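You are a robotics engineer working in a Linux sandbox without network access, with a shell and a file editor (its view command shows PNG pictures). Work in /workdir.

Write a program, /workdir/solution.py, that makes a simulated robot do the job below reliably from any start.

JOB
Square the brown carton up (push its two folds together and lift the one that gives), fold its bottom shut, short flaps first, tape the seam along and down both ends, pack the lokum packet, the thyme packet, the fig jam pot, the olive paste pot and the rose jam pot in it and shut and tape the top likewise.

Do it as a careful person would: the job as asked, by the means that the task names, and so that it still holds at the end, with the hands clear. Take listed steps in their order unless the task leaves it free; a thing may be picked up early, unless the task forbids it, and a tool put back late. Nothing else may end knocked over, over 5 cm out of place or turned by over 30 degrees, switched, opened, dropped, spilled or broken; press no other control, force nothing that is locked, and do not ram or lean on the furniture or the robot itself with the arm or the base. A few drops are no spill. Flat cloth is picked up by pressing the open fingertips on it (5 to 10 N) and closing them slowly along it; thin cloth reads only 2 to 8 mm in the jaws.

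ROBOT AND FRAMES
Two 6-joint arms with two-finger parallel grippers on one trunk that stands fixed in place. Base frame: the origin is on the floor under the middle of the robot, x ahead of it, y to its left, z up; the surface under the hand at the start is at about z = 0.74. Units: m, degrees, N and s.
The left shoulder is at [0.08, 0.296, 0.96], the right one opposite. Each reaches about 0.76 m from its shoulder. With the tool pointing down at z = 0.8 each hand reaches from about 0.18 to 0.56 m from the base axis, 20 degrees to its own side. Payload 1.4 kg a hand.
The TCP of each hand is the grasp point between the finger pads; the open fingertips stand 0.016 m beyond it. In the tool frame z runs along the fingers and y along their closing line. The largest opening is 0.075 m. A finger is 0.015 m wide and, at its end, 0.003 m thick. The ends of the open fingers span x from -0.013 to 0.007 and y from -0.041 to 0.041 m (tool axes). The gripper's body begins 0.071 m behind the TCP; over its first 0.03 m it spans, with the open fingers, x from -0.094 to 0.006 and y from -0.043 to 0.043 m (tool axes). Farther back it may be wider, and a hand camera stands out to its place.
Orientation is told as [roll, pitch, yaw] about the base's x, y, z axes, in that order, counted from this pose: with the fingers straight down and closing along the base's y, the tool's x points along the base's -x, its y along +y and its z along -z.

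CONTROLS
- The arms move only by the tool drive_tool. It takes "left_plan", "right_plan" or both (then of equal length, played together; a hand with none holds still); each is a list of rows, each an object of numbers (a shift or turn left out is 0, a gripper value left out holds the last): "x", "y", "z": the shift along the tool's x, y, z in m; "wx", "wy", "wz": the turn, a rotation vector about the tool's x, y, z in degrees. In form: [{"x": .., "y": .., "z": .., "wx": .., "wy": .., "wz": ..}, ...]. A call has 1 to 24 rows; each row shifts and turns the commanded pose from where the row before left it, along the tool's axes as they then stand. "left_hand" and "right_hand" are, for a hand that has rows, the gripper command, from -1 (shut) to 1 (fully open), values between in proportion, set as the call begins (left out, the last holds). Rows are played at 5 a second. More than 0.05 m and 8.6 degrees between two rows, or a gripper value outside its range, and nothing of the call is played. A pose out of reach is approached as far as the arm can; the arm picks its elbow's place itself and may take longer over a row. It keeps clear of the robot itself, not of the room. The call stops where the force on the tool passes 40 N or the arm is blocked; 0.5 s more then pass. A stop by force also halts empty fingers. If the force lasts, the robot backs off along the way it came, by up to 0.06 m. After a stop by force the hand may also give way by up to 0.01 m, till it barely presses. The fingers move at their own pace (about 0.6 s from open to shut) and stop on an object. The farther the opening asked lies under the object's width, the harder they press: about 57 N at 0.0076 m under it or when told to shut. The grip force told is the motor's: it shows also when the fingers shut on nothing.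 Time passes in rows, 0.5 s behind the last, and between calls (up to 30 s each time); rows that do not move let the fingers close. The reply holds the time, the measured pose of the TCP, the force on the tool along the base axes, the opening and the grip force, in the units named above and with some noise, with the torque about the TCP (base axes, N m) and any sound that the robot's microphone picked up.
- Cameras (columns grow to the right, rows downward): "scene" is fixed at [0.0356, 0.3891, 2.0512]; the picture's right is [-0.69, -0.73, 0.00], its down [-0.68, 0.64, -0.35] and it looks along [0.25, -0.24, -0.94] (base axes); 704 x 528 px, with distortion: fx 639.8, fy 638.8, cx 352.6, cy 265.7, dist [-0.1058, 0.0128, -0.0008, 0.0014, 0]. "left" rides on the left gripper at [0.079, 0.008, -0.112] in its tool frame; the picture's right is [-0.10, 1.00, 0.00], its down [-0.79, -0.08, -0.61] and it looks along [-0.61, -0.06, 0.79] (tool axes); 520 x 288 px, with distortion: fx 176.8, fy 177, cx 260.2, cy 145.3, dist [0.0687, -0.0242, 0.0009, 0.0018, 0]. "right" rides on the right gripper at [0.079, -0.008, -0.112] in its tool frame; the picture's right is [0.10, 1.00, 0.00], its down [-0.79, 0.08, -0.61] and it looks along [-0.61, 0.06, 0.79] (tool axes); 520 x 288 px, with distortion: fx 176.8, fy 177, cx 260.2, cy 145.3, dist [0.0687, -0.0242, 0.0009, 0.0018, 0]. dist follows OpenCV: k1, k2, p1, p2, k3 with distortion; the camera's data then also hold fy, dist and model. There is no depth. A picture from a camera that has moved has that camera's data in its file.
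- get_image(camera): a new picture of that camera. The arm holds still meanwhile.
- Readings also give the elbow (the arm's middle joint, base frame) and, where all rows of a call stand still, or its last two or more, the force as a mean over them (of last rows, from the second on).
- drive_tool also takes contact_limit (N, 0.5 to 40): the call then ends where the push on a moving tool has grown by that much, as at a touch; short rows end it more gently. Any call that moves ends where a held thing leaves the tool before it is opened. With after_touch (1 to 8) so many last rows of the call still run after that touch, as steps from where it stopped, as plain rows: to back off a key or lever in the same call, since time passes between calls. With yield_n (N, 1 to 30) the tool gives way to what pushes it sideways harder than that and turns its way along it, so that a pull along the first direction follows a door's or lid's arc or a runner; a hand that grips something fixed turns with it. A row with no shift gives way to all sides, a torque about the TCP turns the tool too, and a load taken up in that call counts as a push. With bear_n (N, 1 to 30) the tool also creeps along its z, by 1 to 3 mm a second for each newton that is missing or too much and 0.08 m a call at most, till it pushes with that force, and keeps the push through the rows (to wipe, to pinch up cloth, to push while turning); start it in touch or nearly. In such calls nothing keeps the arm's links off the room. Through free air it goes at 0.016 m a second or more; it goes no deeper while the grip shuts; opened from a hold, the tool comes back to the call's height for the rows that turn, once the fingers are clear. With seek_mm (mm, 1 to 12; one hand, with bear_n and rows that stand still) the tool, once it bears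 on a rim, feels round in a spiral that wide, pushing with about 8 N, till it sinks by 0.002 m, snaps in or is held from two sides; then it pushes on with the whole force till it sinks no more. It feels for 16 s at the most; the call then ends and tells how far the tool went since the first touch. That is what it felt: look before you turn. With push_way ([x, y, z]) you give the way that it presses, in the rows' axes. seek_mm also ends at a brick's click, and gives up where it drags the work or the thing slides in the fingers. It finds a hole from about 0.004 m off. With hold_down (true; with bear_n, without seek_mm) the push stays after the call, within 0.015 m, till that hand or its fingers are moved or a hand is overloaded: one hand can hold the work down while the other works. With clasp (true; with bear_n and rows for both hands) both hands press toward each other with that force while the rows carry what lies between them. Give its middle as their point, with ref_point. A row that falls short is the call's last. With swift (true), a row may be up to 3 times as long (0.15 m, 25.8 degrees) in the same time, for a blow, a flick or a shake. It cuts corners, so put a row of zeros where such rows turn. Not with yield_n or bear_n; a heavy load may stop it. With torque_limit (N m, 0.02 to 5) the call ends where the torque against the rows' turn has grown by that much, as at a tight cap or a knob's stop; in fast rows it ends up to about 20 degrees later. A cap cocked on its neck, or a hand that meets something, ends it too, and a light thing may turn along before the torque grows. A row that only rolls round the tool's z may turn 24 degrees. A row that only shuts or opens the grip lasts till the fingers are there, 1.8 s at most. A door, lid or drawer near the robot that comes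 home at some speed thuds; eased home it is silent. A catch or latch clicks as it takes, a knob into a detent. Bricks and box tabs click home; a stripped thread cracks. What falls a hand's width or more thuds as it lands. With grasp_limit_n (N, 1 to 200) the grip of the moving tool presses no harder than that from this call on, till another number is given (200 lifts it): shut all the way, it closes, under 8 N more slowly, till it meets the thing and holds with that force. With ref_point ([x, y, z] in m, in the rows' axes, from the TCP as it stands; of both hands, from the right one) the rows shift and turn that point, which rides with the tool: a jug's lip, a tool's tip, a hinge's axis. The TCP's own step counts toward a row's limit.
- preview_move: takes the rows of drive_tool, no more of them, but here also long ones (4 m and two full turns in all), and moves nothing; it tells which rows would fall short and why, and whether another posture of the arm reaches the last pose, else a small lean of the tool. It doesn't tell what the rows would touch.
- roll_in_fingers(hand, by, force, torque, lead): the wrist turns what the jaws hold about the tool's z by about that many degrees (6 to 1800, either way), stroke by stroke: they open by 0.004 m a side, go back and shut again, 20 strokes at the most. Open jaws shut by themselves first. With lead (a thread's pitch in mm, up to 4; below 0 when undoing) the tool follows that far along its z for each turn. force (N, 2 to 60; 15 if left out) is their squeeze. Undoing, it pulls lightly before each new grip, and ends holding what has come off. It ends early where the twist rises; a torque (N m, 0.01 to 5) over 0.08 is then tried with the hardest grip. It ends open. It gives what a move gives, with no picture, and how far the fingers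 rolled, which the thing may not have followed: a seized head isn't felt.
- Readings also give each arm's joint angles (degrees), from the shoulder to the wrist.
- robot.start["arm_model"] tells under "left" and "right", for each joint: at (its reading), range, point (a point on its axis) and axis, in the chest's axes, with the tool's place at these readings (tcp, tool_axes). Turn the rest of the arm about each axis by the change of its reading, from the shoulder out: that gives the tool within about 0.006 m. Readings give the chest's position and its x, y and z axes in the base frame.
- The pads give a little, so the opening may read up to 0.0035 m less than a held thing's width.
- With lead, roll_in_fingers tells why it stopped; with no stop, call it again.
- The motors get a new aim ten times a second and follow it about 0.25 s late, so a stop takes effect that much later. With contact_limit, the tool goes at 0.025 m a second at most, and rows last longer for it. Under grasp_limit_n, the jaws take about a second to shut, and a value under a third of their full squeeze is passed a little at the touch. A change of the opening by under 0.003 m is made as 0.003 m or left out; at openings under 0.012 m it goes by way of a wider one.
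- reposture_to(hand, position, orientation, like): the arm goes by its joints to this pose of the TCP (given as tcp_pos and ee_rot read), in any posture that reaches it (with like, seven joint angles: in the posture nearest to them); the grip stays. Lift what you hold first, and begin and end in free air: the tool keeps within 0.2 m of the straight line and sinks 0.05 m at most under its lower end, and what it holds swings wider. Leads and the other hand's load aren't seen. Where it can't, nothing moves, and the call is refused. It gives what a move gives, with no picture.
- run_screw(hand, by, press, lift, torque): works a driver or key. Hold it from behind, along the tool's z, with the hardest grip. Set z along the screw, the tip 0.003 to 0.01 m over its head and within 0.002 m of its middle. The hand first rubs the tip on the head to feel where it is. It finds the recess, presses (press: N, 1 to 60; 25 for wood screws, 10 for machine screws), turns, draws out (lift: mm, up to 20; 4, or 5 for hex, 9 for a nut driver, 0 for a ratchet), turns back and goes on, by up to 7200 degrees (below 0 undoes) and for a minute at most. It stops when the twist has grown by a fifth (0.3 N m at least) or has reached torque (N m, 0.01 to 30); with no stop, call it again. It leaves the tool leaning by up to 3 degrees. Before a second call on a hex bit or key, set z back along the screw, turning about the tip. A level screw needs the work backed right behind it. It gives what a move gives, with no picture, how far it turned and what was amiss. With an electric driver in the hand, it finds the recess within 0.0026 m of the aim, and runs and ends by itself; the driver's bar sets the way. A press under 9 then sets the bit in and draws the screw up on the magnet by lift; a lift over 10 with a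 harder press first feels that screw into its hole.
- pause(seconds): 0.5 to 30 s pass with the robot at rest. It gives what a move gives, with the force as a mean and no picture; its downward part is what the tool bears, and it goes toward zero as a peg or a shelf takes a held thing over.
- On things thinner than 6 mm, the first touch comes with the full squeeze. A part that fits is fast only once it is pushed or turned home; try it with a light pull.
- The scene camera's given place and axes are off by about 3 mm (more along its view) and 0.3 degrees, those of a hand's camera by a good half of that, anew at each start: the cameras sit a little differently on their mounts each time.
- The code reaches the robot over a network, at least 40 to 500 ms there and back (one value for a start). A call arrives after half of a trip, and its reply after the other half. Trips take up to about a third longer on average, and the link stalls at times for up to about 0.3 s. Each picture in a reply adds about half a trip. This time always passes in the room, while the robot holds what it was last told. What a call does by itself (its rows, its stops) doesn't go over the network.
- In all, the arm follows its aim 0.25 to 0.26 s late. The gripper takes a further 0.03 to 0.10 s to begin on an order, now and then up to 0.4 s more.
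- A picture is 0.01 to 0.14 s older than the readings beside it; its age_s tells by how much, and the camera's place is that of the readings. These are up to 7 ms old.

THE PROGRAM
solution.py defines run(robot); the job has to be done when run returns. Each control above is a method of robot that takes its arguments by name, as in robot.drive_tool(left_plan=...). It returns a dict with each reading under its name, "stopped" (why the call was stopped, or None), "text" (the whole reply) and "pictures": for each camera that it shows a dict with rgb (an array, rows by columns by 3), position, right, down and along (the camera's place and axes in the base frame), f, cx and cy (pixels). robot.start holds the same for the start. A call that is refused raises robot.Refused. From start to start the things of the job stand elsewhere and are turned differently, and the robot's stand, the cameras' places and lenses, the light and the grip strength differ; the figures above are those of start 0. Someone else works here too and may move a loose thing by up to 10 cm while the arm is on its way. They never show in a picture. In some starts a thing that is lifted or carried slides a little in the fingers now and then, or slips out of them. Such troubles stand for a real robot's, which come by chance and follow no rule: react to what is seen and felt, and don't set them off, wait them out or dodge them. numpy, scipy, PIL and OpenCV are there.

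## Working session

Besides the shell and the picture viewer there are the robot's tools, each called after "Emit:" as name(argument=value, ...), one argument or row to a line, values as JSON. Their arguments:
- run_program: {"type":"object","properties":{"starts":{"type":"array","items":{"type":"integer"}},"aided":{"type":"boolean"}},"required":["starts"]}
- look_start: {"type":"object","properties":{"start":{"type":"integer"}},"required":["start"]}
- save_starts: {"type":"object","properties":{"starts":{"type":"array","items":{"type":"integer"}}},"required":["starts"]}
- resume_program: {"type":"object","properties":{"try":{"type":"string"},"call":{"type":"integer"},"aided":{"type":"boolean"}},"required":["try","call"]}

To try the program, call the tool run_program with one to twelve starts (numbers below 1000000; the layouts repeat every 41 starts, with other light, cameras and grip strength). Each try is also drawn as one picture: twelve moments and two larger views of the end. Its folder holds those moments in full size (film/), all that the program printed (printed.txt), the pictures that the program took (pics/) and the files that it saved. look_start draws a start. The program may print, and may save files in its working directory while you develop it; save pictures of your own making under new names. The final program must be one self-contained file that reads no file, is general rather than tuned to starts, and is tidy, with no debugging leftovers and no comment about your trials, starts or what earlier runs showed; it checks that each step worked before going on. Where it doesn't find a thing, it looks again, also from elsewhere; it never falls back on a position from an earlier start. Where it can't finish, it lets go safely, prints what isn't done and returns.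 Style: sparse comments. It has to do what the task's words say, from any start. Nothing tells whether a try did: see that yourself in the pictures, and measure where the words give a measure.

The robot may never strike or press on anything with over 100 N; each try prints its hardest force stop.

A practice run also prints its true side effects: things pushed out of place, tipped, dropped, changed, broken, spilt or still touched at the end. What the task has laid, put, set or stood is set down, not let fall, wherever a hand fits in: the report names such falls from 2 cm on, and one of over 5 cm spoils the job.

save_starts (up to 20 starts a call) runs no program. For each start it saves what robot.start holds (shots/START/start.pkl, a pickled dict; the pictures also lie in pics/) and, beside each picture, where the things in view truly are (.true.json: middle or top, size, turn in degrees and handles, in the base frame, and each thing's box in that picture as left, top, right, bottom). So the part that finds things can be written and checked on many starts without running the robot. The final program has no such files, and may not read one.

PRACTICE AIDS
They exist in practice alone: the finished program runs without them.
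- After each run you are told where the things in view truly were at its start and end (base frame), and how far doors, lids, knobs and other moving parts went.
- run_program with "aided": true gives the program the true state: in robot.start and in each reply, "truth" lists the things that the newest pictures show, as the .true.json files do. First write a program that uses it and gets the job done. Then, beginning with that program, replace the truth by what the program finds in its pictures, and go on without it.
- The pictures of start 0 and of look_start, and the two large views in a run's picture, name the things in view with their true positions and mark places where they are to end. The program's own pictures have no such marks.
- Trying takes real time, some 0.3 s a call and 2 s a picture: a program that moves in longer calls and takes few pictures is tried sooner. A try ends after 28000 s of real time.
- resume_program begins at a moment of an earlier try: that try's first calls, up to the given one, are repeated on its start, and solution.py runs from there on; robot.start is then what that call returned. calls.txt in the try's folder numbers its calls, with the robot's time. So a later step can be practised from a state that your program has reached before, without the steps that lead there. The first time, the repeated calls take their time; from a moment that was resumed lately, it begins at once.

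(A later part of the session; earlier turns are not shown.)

```bash
cd /workdir; cat table.py; cat t/f6.py
```

```text
from work import *

# ---------------------------------------------------------------- setting the table in order

ROLLER = V(0.142, -0.057, 0)
GUN_BALLS = np.array([[x, -0.023, 0, 0.019] for x in np.linspace(-0.14, -0.02, 6)]
                     + [[0.037 + 0.03 * cosd(a), 0.003 + 0.03 * sind(a), 0, 0.034] for a in range(0, 360, 60)]
                     + [[0.13, -0.047, -0.012, 0.022], [0.13, -0.047, 0.012, 0.022], [0.1, -0.04, 0, 0.03]])
HOLD = V(-0.003, 0, 0.006)
FLAT, FLAT_SPOTS = (0.122, 0.172), list(product((0, -0.04, 0.04), (0, -0.05, 0.05)))


def gun_grip(along, lean, flip):
    """The tool in the gun's axes; with a flip of 1 its camera faces the roller."""
    return tip_at(V(along, -0.023, -0.018), axes(V(sind(lean), 0, -cosd(lean)), x=flip * X))


TAPING_GRIP = gun_grip(-0.045, 15, 1)


def back(pose, by):
    return pose @ Pose((0, 0, -by))


def carried(place, start, goal):
    """Where a place gets to on a thing that goes from start to goal."""
    return place_of(on_table(*goal) @ on_table(*start).inv() @ on_table(*place))


def good_grips(name, place):
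    """The ways to take a good, as azimuth and lean; a packet's azimuth counts from its length."""
    radial = heading(place[:2] - V(0.06, 0.3))
    return list(product(radial + np.arange(-105, 106, 15) if GOODS[name][2] else (0, 180), range(0, 36, 5)))


def good_grip(name, place, azimuth, lean):
    """Packets are taken beyond their middle, so that the hand stays clear of the carton's near wall."""
    _, half, is_round = GOODS[name]
    azimuth += place[2] * (not is_round)
    point = good_pose(name, place).p + (half[2] - 0.011) * Z + 0.018 * (not is_round) * rz(azimuth)[:, 0]
    return tip_at(point, leaning(azimuth, lean), HOLD)


class Tidier(Worker):
    def look_round(self):
        views = self.survey()
        self.front = find_front(views)
        leaflet = self.seek('leaflet', 'right', lambda views: find_leaflet(views, self.front), V(self.front + 0.42, -0.15), views)
        self.things['unknown'][1:], self.things['leaflet'] = [], leaflet_boxes(leaflet)
        self.rear = leaflet[0] + (leaflet[1] + 0.08) * np.tan(np.radians(leaflet[2]))
        self.carton = flat_carton(self.seek('carton', 'right', find_flat, V(self.front + 0.2, -0.2), views))
        self.locate('tape gun', 'right', views, V(self.front + 0.25, -0.55), 0.27)
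        self.locate('lokum packet', 'left', views, V(self.front + 0.28, 0.2), 0.36)
        self.ground = chart(views + self.find_goods(self.places['lokum packet'], GOODS, views), 'wood', 0)
        for place, half in [(self.carton.place, V(0.12, 0.17)), *((place, BULK[name]) for name, place in self.places.items())]:
            self.ground[covered(place, half + 0.012)] = 1
        del self.things['unknown']
        self.plan_spots()

    def find_goods(self, middle, names, views=()):
        """Finds the tray and these goods on it. Gives the new views that this took."""
        self.watch('left', ring(V(*middle[:2], TABLE), 0.15, 0.03), 0.36)
        close = self.views('scene', 'left')
        self.locate('tray', 'left', [*views, *close], middle, 0.12)
        for name in names:
            self.locate(name, 'left', close, self.places['tray'], 0.13)
        return close

    def on_tray(self):
        frame = on_table(*self.places['tray']).inv()
        return [name for name in GOODS if name in self.places and (abs(frame @ V(*self.places[name][:2], TABLE)) < TRAY).all()]

    def plan_spots(self):
        self.flat_spot = V(min(self.rear - 0.125, max(0.44, self.front + 0.155)), -0.09, 0)
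        self.fold_spot = V(max(self.front + 0.09, 0.41), -0.12, 0)
        x, y, *turns = (np.interp(self.rear, (0.51, 0.55, 0.6), values) for values in (
            (0.38, 0.418, 0.422), (-0.065, -0.08, -0.08), (45, 55, 56), (39, 45, 46), (63, 58, 58)))
        self.tape_spots = {'open': V(x, y, turns[0]), 'sealed': V(x, y, turns[1])}
        self.turn_spot = V(x + 0.003, -0.11, turns[2])
        x = max(self.front + 0.075, 0.37)
        y = 0.3 - np.sqrt(0.467 ** 2 - (x - 0.06) ** 2)
        self.pack_spot = V(x, y, heading(V(x - 0.06, y - 0.3)) + 90)

    def spots(self, name, turns, skip=(), more=()):
        """Places for a thing on the bare table, clear of the others and of the work on the carton; the nearest first."""
        here, half = self.places[name], BULK[name]
        work = [(on_table(*self.flat_spot), V(0.135, 0.19, 0.1)), (on_table(*self.tape_spots['sealed']), V(0.09, 0.16, 0.1)),
                (on_table(*self.pack_spot), V(0.085, 0.115, 0.1))]
        others, work = self.space(skip=('table', name, *skip)), Space([*work, *more])
        footprint = box_balls(Pose((0, 0, 0.01)), V(*half[:2], 0.001), 0.012)
        shifts = np.arange(-0.3, 0.31, 0.02)
        for shift in sorted(product(shifts, shifts, turns), key=lambda d: np.hypot(d[0], d[1]) + 0.0006 * abs(d[2])):
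            balls = placed(on_table(*here + shift), footprint)
            if lookup(self.ground, (balls[None, :, 1::-1] - GRID[0, 0, 1::-1]) / CELL).clip(-0.5, 0.5).mean() > 0.36:
                if work.clearance(balls).min() > -0.004 and others.clearance(balls).min() > 0.002:
                    yield here + shift

    def lift(self, hand, name, balls, height):
        arm = self.arms[hand]
        self.homes.setdefault(name, self.places[name])
        self.taken[hand], self.held[hand], arm.carries = (name, self.places.pop(name), arm.aim.pose), balls, arm.width
        self.move(hand, arm.aim.pose + height * Z, speed=0.08)

    def put_down(self, hand):
        """Puts what the hand carries back where it took it."""
        arm, (name, place, pose) = self.arms[hand], self.taken[hand]
        self.travel(hand, pose + 0.08 * Z, skip=['tray'])
        self.move(hand, pose + 0.012 * Z, speed=0.1)
        self.move(hand, pose, speed=0.03)
        self.unload(hand)
        self.places[name] = place
        self.move(hand, pose - 0.002 * Z, speed=0.03)
        self.rig.jaws(hand, max(0.06, arm.width + 0.016))
        self.move(hand, back(pose, 0.06) + 0.012 * Z, speed=0.1)

    def unload(self, hand):
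        self.arms[hand].load, self.arms[hand].carries, self.held[hand] = None, 0, NOTHING
        return self.taken.pop(hand)[0]

    def regrip(self, name, goals, tip=0, place=None):
        """The ways to carry a good to one of the goals and to tip it back by an angle meanwhile, as `choose` takes them."""
        def aims(option):
            goal, spin, flip, lean, tilt = option
            at = (self.places[name] if place is None else place) + spin * Z
            start = good_pose(name, at, lie)
            take = tip_at(V(*start.p[:2], max(start.p[2], 2 * start.p[2] - TABLE - 0.026)), rz(at[2]) @ ry(lean) @ leaning(lie[1] + flip, 0) @ rx(tilt), HOLD)
            leave = good_pose(name, goals[goal], (lie[0] - tip, lie[1])) @ start.inv() @ take
            return [back(take, 0.06), take, take + 0.06 * Z, leave + 0.08 * Z, leave, back(leave, 0.06) + 0.012 * Z]

        lie = self.lies[name]
        spins = range(0, 360, 20) if GOODS[name][2] and lie[0] != 90 and place is None else [0]
        leans = (range(-30, 31, 15) if not tip else (10, 25) if lie[1] else (33, 39, 45, 51))
        options = list(product(range(len(goals)), spins, (0, 180), leans, (0,) if tip else (0, -15, 15)))
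        return dict(hand='left', options=options, aims=aims, width=0.07, space=self.space('left', (name, 'tray')), ample=10,
                    cost=lambda option: 0.2 * option[0] + 0.05 * abs(option[3]) + 0.3 * abs(option[4]))

    def carry(self, name, goals, tip=0):
        """False if the hand has no way to."""
        def look():
            self.places[name] = fit_fallen(self.views('left'), name, self.lies[name], self.places[name])[0]
            self.note('refit', name)

        how = self.regrip(name, goals, tip)
        if self.choose(**how) is None:
            return False
        option = self.approach(look=look, **how)
        way = how['aims'](option)
        self.note('carry', name, option, goals[option[0]], tip)
        self.take_good(name, *way[:2])
        self.taken['left'] = name, goals[option[0]], way[4]
        self.put_down('left')
        return True

    def take_good(self, name, before, pose):
        self.reach('left', before)
        self.reach('left', pose, 0.003)
        if not 0.024 < self.rig.jaws('left', 0, 12) < 0.052:
            raise Trouble(f'the {name} is not to be taken')
        self.lift('left', name, np.array([[*HOLD + 0.012 * Z, 0.035]]), 0.06)

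    def slide(self, hand, name, goal, grips, grip, width, least, along=()):
        """Pinches a loose thing and slides it to a place, with the things along that stand on it."""
        def aims(option):
            way = self.slide_way(tuple(self.places[name]), tuple(goal), tuple(BULK[name]), (name, *along))
            poses = [on_table(*place) @ grip(*option) for place in way]
            return [poses[0] + 0.06 * Z, *poses, poses[-1] + 0.06 * Z]

        def look():
            before = self.places[name]
            self.locate(name, hand)
            for other in along:
                self.places[other] = carried(self.places[other], before, self.places[name])

        for attempt in range(5):
            miss = self.places[name] - goal
            if np.hypot(*miss[:2]) < 0.018 and abs(wrap(miss[2])) < 7:
                return
            if attempt == 4:
                raise Trouble(f'the {name} does not get to its place')
            way = aims(self.approach(hand, grips(), aims, width, look, space=self.space(hand, (name, *along)), cost=lambda option: 0.1 * abs(option[1])))
            self.reach(hand, way[1] + 0.02 * Z)
            self.reach(hand, way[1], speed=0.04)
            start = self.places[name]
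            self.homes.setdefault(name, start)
            if self.rig.jaws(hand, 0, 40) > least:
                hold = self.arms[hand].pose
                with suppress(Slipped):
                    self.follow(0.08, **{hand: [Aim(pose, 0.5 * Z) for pose in way[2:-1] + way[-2:-1]]})
                    self.move(hand, way[-2] + self.bias[hand] / 2)
                end = place_of(self.arms[hand].pose @ hold.inv() @ on_table(*start))
                for other in (name, *along):
                    self.places[other] = carried(self.places[other], start, end)
            self.rig.jaws(hand, width)
            self.move(hand, self.arms[hand].aim.pose + 0.06 * Z, speed=0.1)
            look()

    def slide_gun(self, goal):
        grips = list(product((-0.05, -0.08, -0.11), (10, 25, 35, 45), (-1, 1)))
        self.slide('right', 'tape gun', goal, lambda: grips, lambda *way: Pose(0.029 * Z) @ gun_grip(*way), 0.06, 0.015)

    def slide_tray(self, goal):
        def grip(wall, lean, along, flip):
            return Pose(R=rz(wall)) @ tip_at(V(TRAY[wall % 180 // 90] - 0.002, along, 0.006), rx(lean) @ rz(90 * flip) @ DOWN)

        def grips():
            frame, goods = on_table(*self.places['tray']), Space([TOP] + [(on_table(*self.places[name]), BULK[name]) for name in inside])
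            ways = [(wall, lean, along * (TRAY[1 - wall % 180 // 90] - 0.025), flip) for wall in range(0, 360, 90)
                    for lean in range(-45, 46, 15) for along in (0, -0.5, 0.5, -1, 1) for flip in (1, -1)]
            return [way for way in ways if np.delete(goods.clearance(placed(frame @ grip(*way), hand_balls(0.024))), FINGERTIPS).min() > -0.003
                    and all(np.linalg.norm((frame @ grip(*way)).p[:2] - self.places[name][:2]) > 0.045 for name in inside)]

        inside = self.on_tray()
        self.slide('left', 'tray', goal, grips, grip, 0.024, 0.0008, inside)

    def clear_tray(self):
        """Brings the goods within reach and the tray out of the way, also of the left camera when the carton is turned over."""
        def in_reach(place, most):
            goods = {name: carried(self.places[name], self.places['tray'], place) for name in self.on_tray()}
            return all(any(self.left.room(good_grip(name, at, *way)) > 8 for way in good_grips(name, at) if way[1] == most - 10 * (not GOODS[name][2]))
                       for name, at in goods.items())

        camera = [(on_table(*spot) @ Pose((0.2, 0.085, 0)), V(0.035, 0.045, 0.1)) for spot in (self.turn_spot, self.tape_spots['open'])]
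        for count in (2, 1, 0):
            for place in self.spots('tray', range(-90, 91, 15), self.on_tray(), camera[:count]):
                if in_reach(place, 30):
                    return self.slide_tray(place)
        raise Trouble('there is no room for the tray')

    def drag(self, goal, height, spots, half):
        """Drags the carton along, without turning it, with the open fingertips pressed on it."""
        def aims(option):
            x, y, roll, lean = option
            way = self.slide_way(tuple(self.carton.place), (*goal[:2], self.carton.place[2]), half, ())
            poses = [on_table(*place) @ tip_at(V(x, y, height), leaning(roll, lean)) for place in way]
            return [poses[0] + 0.07 * Z, *poses, poses[-1] + 0.05 * Z]

        options = [(*spot, roll, lean) for spot in spots for roll in range(0, 360, 30) for lean in (0, 15, 30)]
        for attempt in range(6):
            if np.hypot(*(self.carton.place - goal)[:2]) < 0.012 + 0.003 * attempt:
                return
            way = aims(self.approach('right', options, aims, 0.075, lambda: self.see('scene', 'right'),
                                     cost=lambda option: 100 * np.hypot(*option[:2]) + 0.15 * option[3]))
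            self.move('right', way[1] + 0.012 * Z, speed=0.1)
            self.move('right', way[1], Aim(way[1], -8 * Z), speed=0.04, wait=1)
            touch = self.right.tip
            self.follow(0.07, 2.5, right=[Aim(pose, -8 * Z) for pose in way[2:-1] + way[-2:-1]])
            self.carton = self.carton.but(self.carton.place + (self.right.tip - touch) * V(1, 1, 0))
            self.move('right', Aim(self.right.pose, -4 * Z), self.right.pose + 0.07 * Z, speed=0.1)
            self.see('scene', 'right')
        raise Trouble('the carton does not get to its place')

    def spin_flat(self, goal):
        """Slides and turns the flat carton under the fingertips of both hands."""
        def aims(hand, option):
            way = self.slide_way(tuple(self.carton.place), tuple(goal), FLAT, ())
            point = rz(-way[:, 2].mean()) @ V(0, 0.095 * SIDE[hand], 0.009)
            poses = [tip_at(on_table(*place) @ point, leaning(*option)) for place in way]
            return [poses[0] + 0.06 * Z, *poses, poses[-1] + 0.05 * Z]

        chosen = {}
        self.park('right')
        for hand in SIDE:
            options = list(product(-SIDE[hand] * np.arange(10, 91, 20), (10, 20, 30, 40)))
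            space = self.space(hand, ['carton'], passing=aims('left', chosen['left']) if chosen else ())
            chosen[hand] = self.approach(hand, options, partial(aims, hand), 0, lambda: self.see('scene', hand), space=space,
                                         cost=lambda option: 0.2 * option[1] - 0.03 * abs(option[0]) + 3)
        ways = {hand: aims(hand, option) for hand, option in chosen.items()}
        self.rig.move(**{hand: way[1] + 0.012 * Z for hand, way in ways.items()}, speed=0.1)
        self.rig.move(**{hand: [way[1], Aim(way[1], -6 * Z)] for hand, way in ways.items()}, speed=0.04, wait=1)
        self.follow(0.07, 2.5, **{hand: [Aim(pose, -6 * Z) for pose in way[2:-1] + way[-2:-1]] for hand, way in ways.items()})
        self.rig.move(**{hand: [Aim(arm.pose, -3 * Z), arm.pose + 0.06 * Z] for hand, arm in self.arms.items()}, speed=0.1)
        self.carton = self.carton.but(goal)
        self.see()

    def place_flat(self):
        """Brings the flat carton to its spot; one that lies askew is turned where there is room for that."""
        def worth(shift):
            gaps = [space.clearance(placed(on_table(*(self.flat_spot + shift)[:2], yaw), outline)).min() for yaw in np.linspace(yaws, 0, 7)]
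            return min(*gaps, 0.008) - 0.1 * np.linalg.norm(shift)

        space, outline = self.space(skip=('table', 'carton')), box_balls(Pose((0, 0, 0.01)), V(*FLAT, 0.001), 0.012)
        for _ in range(8):
            yaws = wrap(self.carton.place[2])
            spot = self.flat_spot + max((V(x, y, 0) for x in np.arange(0, -0.11, -0.02) for y in (0, -0.02, -0.04)), key=worth)
            if abs(yaws) < 7:
                self.park('left')
                return self.drag(self.flat_spot, 0.008, FLAT_SPOTS, FLAT)
            if np.hypot(*(self.carton.place - spot)[:2]) > 0.04:
                self.park('left')
                self.drag(spot, 0.008, FLAT_SPOTS, FLAT)
            self.spin_flat(V(*spot[:2], self.carton.place[2] - 50 * np.sign(yaws)) if abs(yaws) > 60 else self.flat_spot + V(0, 0, self.carton.place[2] - yaws))
        raise Trouble('the flat carton does not turn')
import sys; sys.path.insert(0,'/workdir')
from harness import *
names={n[:5]:n for n in GOODS}; R=[]
for d in sorted(glob.glob('runs/080*')+glob.glob('runs/077*')):
    job=restore(d[5:],'0')[0]; S=pickle.load(open(d+'/shots.pkl','rb')); tray=job.places['tray']; seen=set()
    for l in open(d+'/log.txt'):
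        m=re.match(r'#(\d+) loc (fig j|rose |olive|lokum|thyme) \((-?\d+) (-?\d+) (\S+)\)',l)
        if not m or 'old' in l: continue
        n=int(m[1]); true=V(int(m[3]),int(m[4]),0)/1000; name=names[m[2]]
        if n<58 and 'lok' in name: continue
        views=load_views(d[5:],[s['n'] for s in S if s['n']<=n][-2:])
        x=find_good(views,name,covered(tray,TRAY-.012) if n<70 else near(true+V(.01,-.01,0),.035))
        # as if it had been moved: what is found at an empty place nearby
        ghost=[find_good(views,name,near(true+.1*V(cosd(a),sind(a),0),.035)&job.table_near(true,1)) for a in (0,90,180,270)] if n>70 else []
        ghost=[g for g in ghost if g is not None and np.hypot(*(g-true)[:2])>.02]
        R.append((name[:3],d[5:].replace('_start','.'),n,999 if x is None else round(1000*np.hypot(*(x-true)[:2])),len(ghost)))
print(len(R),np.percentile([r[3] for r in R],[50,90,97]),[r for r in R if r[3]>13 or r[4]])
```

```bash
cd /workdir; cat room.py; cat work.py
```

```text
from eyes import *

# ---------------------------------------------------------------- the things on the table

TRAY = V(0.135, 0.075, 0.008)
# Colour, half sizes, and whether it is round.
GOODS = {
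    'lokum packet': ('purple', V(0.04, 0.023, 0.015), False),
    'thyme packet': ('yellow', V(0.035, 0.022, 0.017), False),
    'fig jam pot': ('amber', V(0.023, 0.023, 0.0215), True),
    'olive paste pot': ('green', V(0.023, 0.023, 0.0215), True),
    'rose jam pot': ('white', V(0.023, 0.023, 0.0215), True),
}
# The colour of a pot's body, by that of its lid.
FILLINGS = {'amber': 'fig', 'green': 'olive', 'white': 'pink'}
UPRIGHT = (0, 0)
# Half the length, half the width, and the height.
BULK = {'tray': V(0.135, 0.075, 0.012), 'tape gun': V(0.154, 0.065, 0.058),
        **{name: half * V(0.88, 0.88, 2) + 0.004 * Z if is_round else half * V(1, 1, 2) + 0.004 * Z for name, (_, half, is_round) in GOODS.items()}}


def find_front(views):
    """The table's front edge."""
    votes = chart(views, 'wood', 0)[:, abs(GRID[0, :, 1] + 0.3) < 0.35]
    return GRID[np.cumsum(np.percentile(votes, 70, axis=1))[:80].argmin(), 0, 0]


def leaflet_face(x):
    return [(on_table(*x) @ Pose(R=ry(-61)) @ Pose((0.152, 0, 0)), V(0.152, 0.212, 0.001))]


def leaflet_boxes(x):
    return [(leaflet_face(x)[0][0], V(0.156, 0.216, 0.005)), (on_table(*x) @ Pose((0.13, 0, 0)), V(0.08, 0.216, 0.09))]


def find_leaflet(views, front):
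    def foot(u, v):
        return patch(u - 0.012, v, 0.012, 0.21) - 0.5 * patch(u + 0.012, v, 0.012, 0.21) - 0.5 * patch(u - 0.004, abs(v) - 0.23, 0.008, 0.016)

    x, score = search([(chart(views, 'pale', 0), foot)], range(-36, 37, 4), abs(GRID[..., 0] - front - 0.42) < 0.2)
    x = climb(lambda x: overlap(views, [('pale', Boxes(leaflet_face(x)).corners())])[0], x, (0.004, 0.008, 2), 1)[0]
    return fit_edges(views, leaflet_face, x, V(0.01, 0.02, 3)) if score > 0.3 else None


def gun_parts(pose):
    return [('pink', [pose @ (CORNERS * V(0.064, 0.011, 0.015) + V(-0.086, -0.023, 0))]),
            ('pink', [pose @ ring(V(0.037, 0.003, 0), 0.036, 0.025)])]


def lying_gun(x):
    return on_table(*x) + 0.029 * Z


def find_gun(views, allowed):
    red, warm = chart(views, 'red', 0.045), chart(views, 'warm', 0.05)
    x, score = search([(red, lambda u, v: patch(u + 0.086, v + 0.023, 0.06, 0.011, 0.012) + 0.5 * spot(u - 0.037, v - 0.003, 0.036, 0.016)),
                       (warm, lambda u, v: spot(u - 0.037, v - 0.003, 0.053, 0.016))], range(-180, 180, 6), allowed)
    if score < 0.25:
        return None
    starts = [x + rz(x[2]) @ V(along, 0, 0) for along in (0, 0.045, -0.045, 0.09, -0.09)]
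    return max((climb(lambda x: overlap(views, gun_parts(lying_gun(x)))[0], start, (0.004, 0.004, 2)) for start in starts), key=lambda fit: fit[1])[0]


def find_held_gun(views, pose):
    """The gun, which has this pose unless it has slid between the fingers."""
    def slid(x):
        return pose @ Pose((x[0] - 0.045, 0, x[1] - 0.008), ry(x[2])) @ Pose((0.045, 0, 0.008))

    fits = [climb(lambda x: overlap(views, gun_parts(slid(x)))[0], V(0, 0, angle), (0.003, 0.003, 3), 2) for angle in (0, 20, 40, -20)]
    return slid(max(fits, key=lambda fit: fit[1])[0])


def good_part(name, pose):
    colour, half, is_round = GOODS[name]
    return [(colour, [pose @ (ring(V(0, 0, 0), half[0], half[2] - 0.01, half[2]) if is_round else CORNERS * half)])]


def good_pose(name, x, lie=UPRIGHT):
    """A good at a place, tipped forward by its lie's first angle after being spun by the second."""
    R = ry(lie[0]) @ rz(lie[1])
    return on_table(*x) @ Pose((0.003 + abs(R[2]) @ GOODS[name][1]) * Z, R)


def find_good(views, name, allowed):
    colour, half, is_round = GOODS[name]
    votes = ndi.grey_closing(chart(views, colour, 0.002 + 2 * half[2] if is_round else 1.5 * half[2]), 5)
    x, score = search([(votes, lambda u, v: spot(u, v, half[0], 0.012) if is_round else patch(u, v, *half[:2] + 0.004, 0.016))],
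                      [0] if is_round else range(0, 180, 15), allowed)
    if score < 0.2:
        return None
    fits = [climb(lambda x: overlap(views, good_part(name, good_pose(name, x)))[0], x + V(0, 0, yaw), (0.004, 0.004, 8 * (not is_round)), 3)
            for yaw in ([0] if is_round else (0, 45, 90, 135))]
    return max(fits, key=lambda fit: fit[1])[0]


def fit_fallen(views, name, lie, x):
    """The place of a good that lies that way, how well it fits there, and how sure that is."""
    def colours(x):
        pose = good_pose(name, x, lie)
        body = [((FILLINGS[colour],), [pose @ ring(V(0, 0, 0), half[0] - 0.001, -half[2], half[2] - 0.01)])] if is_round else []
        return overlap(views, [((colour,), good_part(name, pose)[0][1]), *body])

    def box(x):
        return [(good_pose(name, x, lie), half - V(0.0007, 0.0007, 0) * is_round)]

    colour, half, is_round = GOODS[name]
    shape, turns = Drum if is_round else Boxes, lie[0] == 90 or not is_round
    x = climb(lambda x: colours(x)[0], x, (0.006, 0.006, 12 * turns), 2)[0]
    x = fit_edges(views, box, x, V(0.005, 0.005, 10 * turns + 1e-3), (0.003, 0.002, 0.0015, 0.0015), shape)
    (votes, seen), edges = colours(x), trusts(views, shape(box(x)), 0.0015)
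    return x, votes + seen * (edges - 0.5).sum() / (len(edges) + 5), (votes / (seen + 50), edges.sum() / (len(edges) + 1))


def find_lie(views, name, x):
    """How a fallen good lies, with the fit for that."""
    if GOODS[name][2]:
        guesses = [(UPRIGHT, 0), ((180, 0), 0), *product([(90, 0)], range(0, 360, 45))]
    else:
        guesses = product((UPRIGHT, (90, 0), (90, 90)), (0, 45, 90, 135))
    return max(((lie, *fit_fallen(views, name, lie, V(*x[:2], yaw))) for lie, yaw in guesses), key=lambda fit: fit[2])


def spot_fallen(views, name, allowed, screen):
    colour = GOODS[name][0]
    votes = chart(views, (colour, FILLINGS.get(colour, colour)), 0.025, screen, ndi.binary_dilation(allowed, iterations=10))
    return search([(votes, lambda u, v: spot(u, v, 0.02, 0.03) + patch(u, v, 0.016, 0.016))], [0], allowed)[0]


def near(point, radius):
    return np.linalg.norm(GRID[..., :2] - point[:2], axis=-1) < radius


def covered(place, half):
    return (abs(on_table(*place).inv() @ GRID)[..., :2] < half[:2]).all(-1)


def find_tray(views, allowed):
    def plate(x):
        return [(on_table(*x) + 0.011 * Z, V(*TRAY[:2], 0.001))]

    def worth(x):
        model = Boxes(plate(x))
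        return 150 * (trusts(views, model, 0.001) - 0.5).sum() - overlap(views, [('wood', model.corners())])[0]

    x, score = search([(-chart(views, 'wood', 0.01), lambda u, v: patch(u, v, *TRAY[:2], 0.02))], range(0, 180, 4), allowed)
    if score < 0.4:
        return None
    starts = [x + rz(x[2]) @ V(u, v, 0) for u, v in ((0, 0), (0.018, 0), (-0.018, 0), (0, 0.012), (0, -0.012))]
    return max((fit_edges(views, plate, start, V(0.01, 0.01, 4)) for start in starts), key=worth)


def find_thing(views, name, allowed):
    return find_good(views, name, allowed) if name in GOODS else (find_tray if name == 'tray' else find_gun)(views, allowed)


def refine(views, carton, blurs=(0.005, 0.004, 0.003, 0.002, 0.0015, 0.001)):
    spread = V(0.008, 0.008, 4, 3, *[6 if carton.stance in ('open', 'sealed') and abs(angle - 90) > 3 else 1e-3 for angle in carton.state[4:]])
    return Carton(carton.stance, fit_edges(views, lambda x: Carton(carton.stance, x).plates(), carton.state, spread, blurs))


def silhouette(views, carton, grown=0):
    return V(*overlap(views, [('card', Boxes((pose, half + grown) for pose, half in carton.plates()).corners())]))


def likeness(views, carton, wall=None):
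    """How well the carton explains the views, in pixels; with a wall, only its flap's edges count."""
    model, total = Boxes(carton.plates()), silhouette(views, carton)[0]
    for index, local, _, _, trust in filter(None, (edge_terms(view, model, 0.0015) for view in views)):
        counts = (index == 3 * WALLS.index(wall) + 1) & (local[:, 2] > -0.7) if wall else 0.5
        total += 80 * ((trust - 0.55) * counts).sum()
    return total


def fit_flaps(views, carton, walls):
    """Tries these flaps at all angles, on the carton as each view by itself shows it."""
    own = [refine([view], carton, (0.002, 0.0015, 0.001)) for view in views]
    for wall in walls:
        def worth(angle):
            return sum(likeness([view], one.but(**{wall: angle}), wall) for view, one in zip(views, own)) - 2 * abs(angle - carton.flaps[wall])

        angle = max(range(-6, 91, 4) if wall in ('front', 'back') else range(-48, 109, 4), key=worth)
        carton, own = carton.but(**{wall: angle}), [one.but(**{wall: angle}) for one in own]
    return refine(views, carton, (0.002, 0.0015, 0.001))


def fit_place(views, carton, loose):
    def outline(x):
        return 3 * np.linalg.norm((x - carton.state[:4]) * V(1000, 1000, 2, 2)) - silhouette(views, carton.but(x[:3], x[3]))[0]

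    def from_start(x):
        simplex = x + np.vstack([0 * x, np.diag((0.02, 0.02, 8, -12 * ('angle' in loose)))])
        x = minimize(outline, x, method='Nelder-Mead', options={'initial_simplex': simplex, 'maxfev': 90, 'fatol': 15, 'xatol': 2}).x
        return refine(views, carton.but(x[:3], x[3]))

    found = [refine(views, carton), from_start(carton.state[:4])]
    if np.linalg.norm((found[1].place - carton.place) / V(0.012, 0.012, 5)) > 1:
        starts = [carton.state[:4] + V(x, y, yaw, 0) for x, y, yaw in product(*[np.linspace(-0.1, 0.1, 9)] * 2, (0, -20, 20))]
        found += map(from_start, sorted(starts, key=outline)[:4])
    return max(found, key=partial(likeness, views))


def find_carton(views, guesses, loose=()):
    """The guess that the views bear out best, fitted to them, or None. The angles named as loose may be far off."""
    fits = []
    for guess in guesses:
        walls = [wall for wall in WALLS if wall in loose and guess.stance in ('open', 'sealed')]
        for start in (guess, guess.but(**dict.fromkeys(walls, 0)))[:1 + bool(walls)]:
            found = fit_place(views, start, loose)
            found = fit_flaps(views, found, walls) if walls else found
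            fits.append((likeness(views, found) - 2 * abs(found.state - guess.state)[4:].sum(), found))
    found = max(fits, key=lambda fit: fit[0])[1]
    edges = trusts(views, Boxes(found.plates()), 0.0015)
    return found if len(edges) > 60 and edges.mean() > 0.47 and silhouette(views, found)[0] > 0 else None


def tape_patches(carton, part):
    """Where the tape belongs on the top or on an end wall: frames with x across the tape and z out of the card."""
    if part == 'top':
        return [carton.frame @ Pose((0, y, carton.rim + CARD)) for y in (-0.07, 0, 0.07)]
    return [carton.hinge(part) @ Pose((-CARD, 0, -0.022), axes(-X, x=Y))]


def tape_contrast(view, patch):
    """How much a strip as wide as the tape stands out from the card beside it, or -1 if it is not seen."""
    xs = np.arange(-0.056, 0.057, 0.004)
    uv = view.project(patch @ np.array([[[x, y, 0] for x in xs] for y in np.linspace(-0.011, 0.011, 7)]))
    tone, free = lookup(view.tone, uv).mean(0) * V(0.5, 1, 1), lookup(view.free, uv).mean(0) > 0.8
    best = -1
    if unit(view.pose.p - patch.p) @ patch.R[:, 2] > 0.25:
        for shift in np.arange(-0.016, 0.017, 0.004):
            strip, sides = abs(xs - shift) < 0.018, [abs(xs - shift - side) < 0.006 for side in (-0.034, 0.034)]
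            steps = [np.linalg.norm(np.median(tone[strip], 0) - tone[side].mean(0)) for side in sides if free[side].all()]
            if steps and free[strip].all():
                best = max(best, min(steps))
    return best
from room import *

# ---------------------------------------------------------------- moving about and looking round

NOTHING = np.zeros((0, 4))
BENCH = np.array(list(product((0.3, 0.41, 0.52), (-0.22, -0.08, 0.06), (TABLE, TABLE + 0.15))))


def pose_of(aim):
    return aim.pose if isinstance(aim, Aim) else aim


def across(v, way):
    return v - way * (way @ v) / (way @ way + 1e-9)


def lookouts(hand, mount):
    """Postures to look from, with their cameras' places and axes."""
    rng, found = np.random.default_rng(1), []
    while len(found) < 2500:
        R = leaning(rng.uniform(-180, 180), rng.uniform(0, 75)) @ rz(rng.uniform(-180, 180))
        pose = Pose(rng.uniform((0.2, -0.2, 0.8), (0.62, 0.65, 1.1)) * V(1, SIDE[hand], 1), R)
        q, room = solve(hand, pose)
        if room > 12 and q[2] > 45 and np.linalg.norm((pose @ mount).p - V(0.06, 0.3 * SIDE[hand], 0.96)) > 0.14:
            found.append((q, (pose @ mount).p, (pose @ mount).R))
    return [np.array(column) for column in zip(*found)]


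def in_sight(places, frames, points):
    """The share of the points that each hand camera shows past its own fingers."""
    x, y, z = np.einsum('cpi,cij->jcp', points - places[:, None], frames)
    return ((z > 0.08) & (abs(x) < 1.25 * z) & (y > -0.72 * z) & (y < np.where(abs(x) < 0.55 * z, -0.1, 0.65) * z)).mean(1)


class Worker:
    def __init__(self, robot):
        self.robot, self.rig = robot, Rig(robot)
        self.arms, self.left, self.right = self.rig.arms, self.rig.left, self.rig.right
        self.eyes = Eyes(self.rig)
        self.lookouts = {hand: lookouts(hand, self.eyes.mounts[hand]) for hand in SIDE}
        self.held = {hand: NOTHING for hand in SIDE}
        self.things = {'table': [TOP], 'unknown': [(Pose((0.6, 0, TABLE)), V(0.46, 0.9, 0.07)), (Pose((0.83, -0.15, TABLE)), V(0.3, 0.5, 0.3))]}
        self.places, self.homes, self.taken, self.lost, self.lies = {}, {}, {}, {}, {}
        self.bias, self.led = dict.fromkeys(SIDE, 0), {}
        self.carton, self.or_else, self.ground = None, [], np.ones(GRID.shape[:2])

    def move(self, hand, *aims, **options):
        self.bias[hand] = 0
        self.led.pop(hand, None)
        return self.rig.move(**{hand: list(aims)}, **options)

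    def space(self, hand=None, skip=(), more=(), passing=()):
        """What the hand has to keep clear of, the other arm on its way included; without a hand, the room alone."""
        boxes = [*TRUNK, *more] + [box for name, boxes in self.things.items() if name not in skip for box in boxes]
        boxes += [(on_table(*place), BULK[name]) for name, place in self.places.items() if name not in skip]
        if self.carton and 'carton' not in skip:
            boxes += self.carton.plates()
        others = [np.vstack([self.balls(other, pose_of(aim)) for aim in [self.arms[other].aim, *passing]])
                  for other in SIDE if hand not in (other, None)]
        return Space(boxes, *others)

    def balls(self, hand, pose, width=None):
        arm = self.arms[hand]
        return arm_balls(arm, arm.solve(pose), np.vstack([hand_balls(arm.width if width is None else width), self.held[hand]]))

    def margin(self, hand, aims, width, space):
        """The least of the degrees to the joints' limits and the millimetres to the room, fingertips aside."""
        arm, poses = self.arms[hand], [pose_of(aim) for aim in aims]
        room = min(arm.room(pose) for pose in poses)
        if room < 0:
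            return room - 100
        return min(room, min(1000 * np.delete(space.clearance(self.balls(hand, pose, width)), FINGERTIPS).min() + 4 for pose in poses))

    def choose(self, hand, options, aims, width=0, space=None, cost=lambda option: 0, ample=14):
        """The option whose aims the arm reaches best, or None."""
        space, best = space or self.space(skip=['carton']), (-np.inf, None, None)
        for option in sorted(options, key=cost):
            if ample - cost(option) <= best[0]:
                break
            margin = self.margin(hand, aims(option), width, space)
            best = max(best, (min(margin, ample) - cost(option), margin, option), key=lambda entry: entry[0])
        return best[2] if best[1] >= 0 else None

    def travel(self, hand, goal, width=None, skip=(), margin=0.02):
        arm = self.arms[hand]
        balls = np.vstack([hand_balls(max(arm.width, width or 0)), self.held[hand]])
        grip = {} if width is None else {hand: width}
        for _ in range(3):
            if arm.astray:
                self.rig.anchor(hand)
            way = find_way(arm, arm.solve(arm.aim.pose), arm.solve(pose_of(goal)), self.space(hand, skip), balls, margin)
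            if self.move(hand, *map(arm.forward, way), joints=True, speed=0.12 if hand in self.taken else 0.22, spin=40, grip=grip):
                return
        raise Trouble(f'the {hand} arm is stopped on its way')

    def approach(self, hand, options, aims, width, look, **how):
        """Goes to the first aim of the best option and looks; anew if the thing has been moved meanwhile."""
        for _ in range(4):
            option = self.choose(hand, options, aims, width, **how)
            if option is None:
                raise Trouble(f'the {hand} hand cannot get there')
            start = pose_of(aims(option)[0])
            self.travel(hand, start, width)
            look()
            if (V(*start.gap(pose_of(aims(option)[0]))) < (0.02, 15)).all():
                return option
        raise Trouble('the thing does not stay in its place')

    def reach(self, hand, pose, within=0.0015, speed=0.06):
        """Gets the fingertips to a pose in free air exactly."""
        self.move(hand, pose, speed=speed, wait=1)
        for _ in range(3):
            if np.linalg.norm(self.arms[hand].tip - pose @ TIP) > within:
                self.rig.settle(hand)

    def follow(self, speed=0.04, drag=0, **ways):
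        """Takes the hands through their aims against a drag, and takes out the error across each aim's force."""
        for aims in zip(*ways.values()):
            aims, sent = dict(zip(ways, aims)), {}
            for hand, aim in aims.items():
                step = across(aim.pose @ aim.at - self.led.get(hand, self.arms[hand].aim.pose) @ aim.at, aim.force)
                sent[hand] = Aim(aim.pose + self.bias[hand], aim.force + drag * step / max(np.linalg.norm(step), 0.005), aim.at)
            self.rig.move(**sent, speed=speed, spin=25)
            for hand, aim in aims.items():
                miss = across(aim.pose @ aim.at - self.arms[hand].pose @ aim.at, aim.force)
                self.led[hand], self.bias[hand] = aim.pose, np.clip(self.bias[hand] + 0.6 * miss, -0.015, 0.015)

    def sweep(self, pushes, angles, force, most, braces={}):
        """Takes each hand through its aims push(angle, force), adding the force that it lacks to keep up. A brace holds the carton in place."""
        def capped(f):
            return f * min(1, most / (np.linalg.norm(f) + 1e-9))

        extra = dict.fromkeys(SIDE, 0)
        for angle in angles:
            aims = {hand: push(angle, force(angle)) for hand, push in pushes.items()}
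            for _ in range(3):
                added = {hand: capped(aim.force + extra[hand]) - aim.force for hand, aim in aims.items()}
                counter = -sum(aim.force for aim in aims.values()) * V(0.5, 0.5, 0)
                added.update({hand: capped(counter + extra[hand]) for hand in braces})
                every = {**aims, **braces}
                self.rig.move(**{hand: Aim(aim.pose, aim.force + added[hand]) for hand, aim in every.items()}, speed=0.07)
                extra = {hand: added[hand] + 0.8 * self.arms[hand].lack() for hand in aims}
                extra.update({hand: added[hand] - counter + 0.8 * self.arms[hand].lack(V(1, 1, 0)) * V(1, 1, 0) for hand in braces})
                self.note('sweep', angle, every)
                lag = sum(np.linalg.norm((aim.pose @ TIP - self.arms[hand].tip) * V(1, 1, hand in aims)) for hand, aim in every.items())
                if lag < 0.007 * len(every):
                    break
            if lag > 0.012 + 0.006 * len(every):
                return False
        return True

    @lru_cache(1)
    def slide_way(self, start, goal, half, skip):
        """Places to slide a thing through, clear of the others."""
        space = self.space(skip=('table', 'carton', *skip))
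        outline = box_balls(Pose((0, 0, 0.01)), V(*half[:2], 0.001), 0.012)
        start, goal = V(*start), V(*goal[:2], start[2] + wrap(goal[2] - start[2]))
        ways = []
        for dx, dy, share in product((0, -0.03, 0.03, -0.06, 0.06), (0, -0.03, 0.03, -0.06, 0.06), (0.5, 0.15, 0.85)):
            middle = start + (goal - start) * V(0.5, 0.5, share) + V(dx, dy, 0)
            way = np.vstack([np.linspace(start, middle, 4), np.linspace(middle, goal, 4)[1:]])
            gaps = [space.clearance(placed(on_table(*place), outline)).min() for place in way]
            ways.append((np.minimum(gaps, 0.01).sum() - 0.05 * np.hypot(dx, dy) - 0.002 * abs(share - 0.5), way))
        return max(ways, key=lambda entry: entry[0])[1]

    def watch(self, hand, points, distance=0.33, unlike=(), facing=Z, screen=None):
        """Takes the hand to where its camera shows the points and the arm doesn't hide them from above."""
        arm, space = self.arms[hand], self.space(hand)
        joints, places, frames = self.lookouts[hand]
        ways = points.mean(0) - places
        far = np.linalg.norm(ways, axis=1)
        score = (in_sight(places, frames, points) - 3 * abs(far - distance) + 1.5 * np.minimum(-ways @ facing / far, 0.6)
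                 - 0.002 * np.abs(joints - arm.joints).max(1) + 1.5 * np.minimum(SIDE[hand] * -ways[:, 1], 0.1))
        for place in unlike:
            score += 3 * np.minimum(np.linalg.norm(places - place, axis=1), 0.2)
        best = (-np.inf, None)
        for k in np.argsort(-score):
            if score[k] < best[0]:
                break
            balls = arm_balls(arm, joints[k], hand_balls(0))
            if space.clearance(balls).min() > 0.05:
                best = max(best, (score[k] - self.hidden(balls, points) - (2 * screen.hide(places[k], points).mean() if screen else 0), k))
        if best[1] is None:
            raise Trouble(f'the {hand} hand has no place to look from')
        self.travel(hand, arm.forward(joints[best[1]]), 0)

    def camera_place(self, hand):
        return self.eyes.place(hand, self.arms[hand].joints).p

    def views(self, *cameras):
        return [self.eyes.view(camera) for camera in cameras or ('scene', 'left', 'right')]

    def hidden(self, balls, points):
        """The share of the points that the balls hide from the scene camera."""
        rays = (points - self.eyes.scene.p) / np.linalg.norm(points - self.eyes.scene.p, axis=1, keepdims=True)
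        return (np.linalg.norm(np.cross((balls[:, :3] - self.eyes.scene.p)[:, None], rays), axis=2) < balls[:, 3:] + 0.015).any(0).mean()

    def park(self, hand):
        """Takes the hand aside, where the arm hides the work least."""
        swings = SIDE[hand] * V(55, 75, 95, 115)
        poses = [Pose(self.arms[hand].foot + rz(swing) @ V(0.3, 0, 0.04), leaning(swing, 15)) for swing in swings]
        costs = [self.hidden(self.balls(hand, pose, 0), BENCH) for pose in poses] + 0.003 * abs(swings)
        self.travel(hand, poses[np.argmin(costs)], None if hand in self.taken else 0, margin=0.03)

    def tour(self, hand, marks, count=12):
        """Views of the marks from postures as unlike as can be."""
        arm, space = self.arms[hand], self.space(hand)
        joints, places, frames = self.lookouts[hand]
        share = [in_sight(places, frames, points) for points in marks]
        good = np.argsort(np.maximum(np.linalg.norm(places - marks[0].mean(0), axis=1), 0.55) - np.minimum(share[0], 0.5), kind='stable')[:400]
        good = [k for k in good if space.clearance(arm_balls(arm, joints[k], hand_balls(0))).min() > 0.05]
        chosen, apart = [], np.full(len(good), 200.0)
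        for _ in range(count):
            chosen.append(good[np.argmax(apart * (1 + share[0][good] + share[1][good]))])
            apart = np.minimum(apart, np.linalg.norm((joints[good] - joints[chosen[-1]]) * V(1, 1, 1, 1, 1, 0.6), axis=1))
        views = []
        while chosen:
            chosen.sort(key=lambda k: -np.abs(joints[k] - arm.joints).max())
            self.travel(hand, arm.forward(joints[chosen.pop()]), 0, margin=0.035)
            views += self.views(hand)
        self.park(hand)
        return views

    def survey(self):
        """Finds the arms' errors. Gives the views that this took."""
        for hand in SIDE:
            self.park(hand)
        views = self.views()
        self.eyes.learn_wood(views)
        leaflet = find_leaflet(views[:1], find_front(views[:1]))
        if leaflet is not None:
            self.things['unknown'][1:] = leaflet_boxes(leaflet)
        board = on_table(*(V(0.66, -0.15, 0) if leaflet is None else leaflet))
        marks = [board @ np.array([[x, y, 1.8 * x] for x in (0.02, 0.11) for y in (-0.15, 0, 0.15)]),
                 board @ np.array([[x, y, 0] for x in (-0.3, -0.12) for y in (-0.15, 0.15)])]
        for hand in SIDE:
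            views += self.tour(hand, marks)
        self.eyes.learn_wood(views)
        matches = match_features(views)
        self.eyes.calibrate(views, matches, (0.1, 0.07, 0.05, 0.03, 0.02, 0.015, 0.01, 0.007))
        self.eyes.calibrate(views, matches, (0.012, 0.009, 0.006, 0.005, 0.004, 0.004), find_flat(views))
        for arm in self.arms.values():
            arm.rebase()
        return views

    def seek(self, what, hand, finder, middle, views=None):
        """What the finder makes of the views; where that is nothing, of wider ones from other places."""
        views = views or self.views('scene', hand)
        for radius in (0.1, 0.14, 0.18, None):
            found = finder(views)
            if found is not None:
                return found
            if radius is None:
                raise Trouble(f'the {what} is not to be seen')
            self.watch(hand, ring(V(*middle[:2], TABLE), radius, 0.03), 0.25 + radius, [self.camera_place(hand)])
            views = self.views('scene', hand)

    def table_near(self, point, radius):
        return near(point, radius) & (ndi.maximum_filter(self.ground, 7) > 0.3)

    def locate(self, name, hand, views=None, middle=None, radius=0.14):
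        """Finds a thing near its last place or near the middle given. A good is first looked for right there, or on the tray."""
        def finder(views):
            return next((place for zone in zones if (place := find_thing(views, name, zone)) is not None), None)

        zones = []
        if name in GOODS and 'tray' in self.places:
            zones = [near(self.places[name], 0.035) if middle is None else covered(self.places['tray'], TRAY - 0.012)]
        middle = self.places[name] if middle is None else middle
        zones.append(self.table_near(middle, radius))
        place = self.seek(name, hand, finder, middle, views)
        if name in self.places and name != 'tape gun':
            place[2] += 180 * round((self.places[name][2] - place[2]) / 180)
        self.places[name] = place

    def look_for(self, name):
        """Finds a good that may have fallen, however it lies: first from afar, then close by from two sides."""
        def look(middle, radius, before):
            self.watch('left', ring(V(*middle[:2], TABLE), radius, 0.025), 0.19 + radius, before, screen=screen)
            before.append(self.camera_place('left'))
            return self.views('left')

        others = {other: place for other, place in self.places.items() if other not in (name, 'tray')}
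        screen = Boxes(self.carton.plates() + self.things['leaflet'] + [(on_table(*place), BULK[other]) for other, place in others.items()])
        allowed = np.all([~near(place, 0.03) for place in others.values()], 0)
        views, before = look(self.places[name], 0.6 * self.lost[name], []), []
        for radius in self.lost[name] + V(0, 0, 0.05, 0.1, 0.2):
            views += look(self.places[name], 0.6 * radius, before)
            x = spot_fallen(views + self.views('scene'), name, allowed & self.table_near(self.places[name], radius), screen)
            sides = []
            close = [*look(x, 0.04, sides), *look(x, 0.04, sides)]
            lie, place, _, (colour, edges) = find_lie(close, name, x)
            self.note('lie', name, x, lie, place, (colour, edges))
            if colour > 0.06 and edges > 0.5:
                self.places[name], self.lies[name] = place, lie
                return
            views += close
            allowed &= ~near(x, 0.03)
        raise Trouble(f'the {name} is not to be seen')

    def look_over(self, loose=()):
        """Finds the carton anew, from a good place to look."""
        self.watch('left', np.array([pose.p for pose, _ in self.carton.plates()]), 0.36)
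        self.carton = self.seek('carton', 'left', lambda views: find_carton(views, [self.carton, *self.or_else], loose), self.carton.place)
        self.or_else = []

    def see(self, *cameras, loose=()):
        """Finds the carton anew, from where the hands are."""
        found = find_carton(self.views(*cameras), [self.carton, *self.or_else], loose)
        if found is None:
            raise Trouble('the carton is not as expected')
        self.carton, self.or_else = found, []
```

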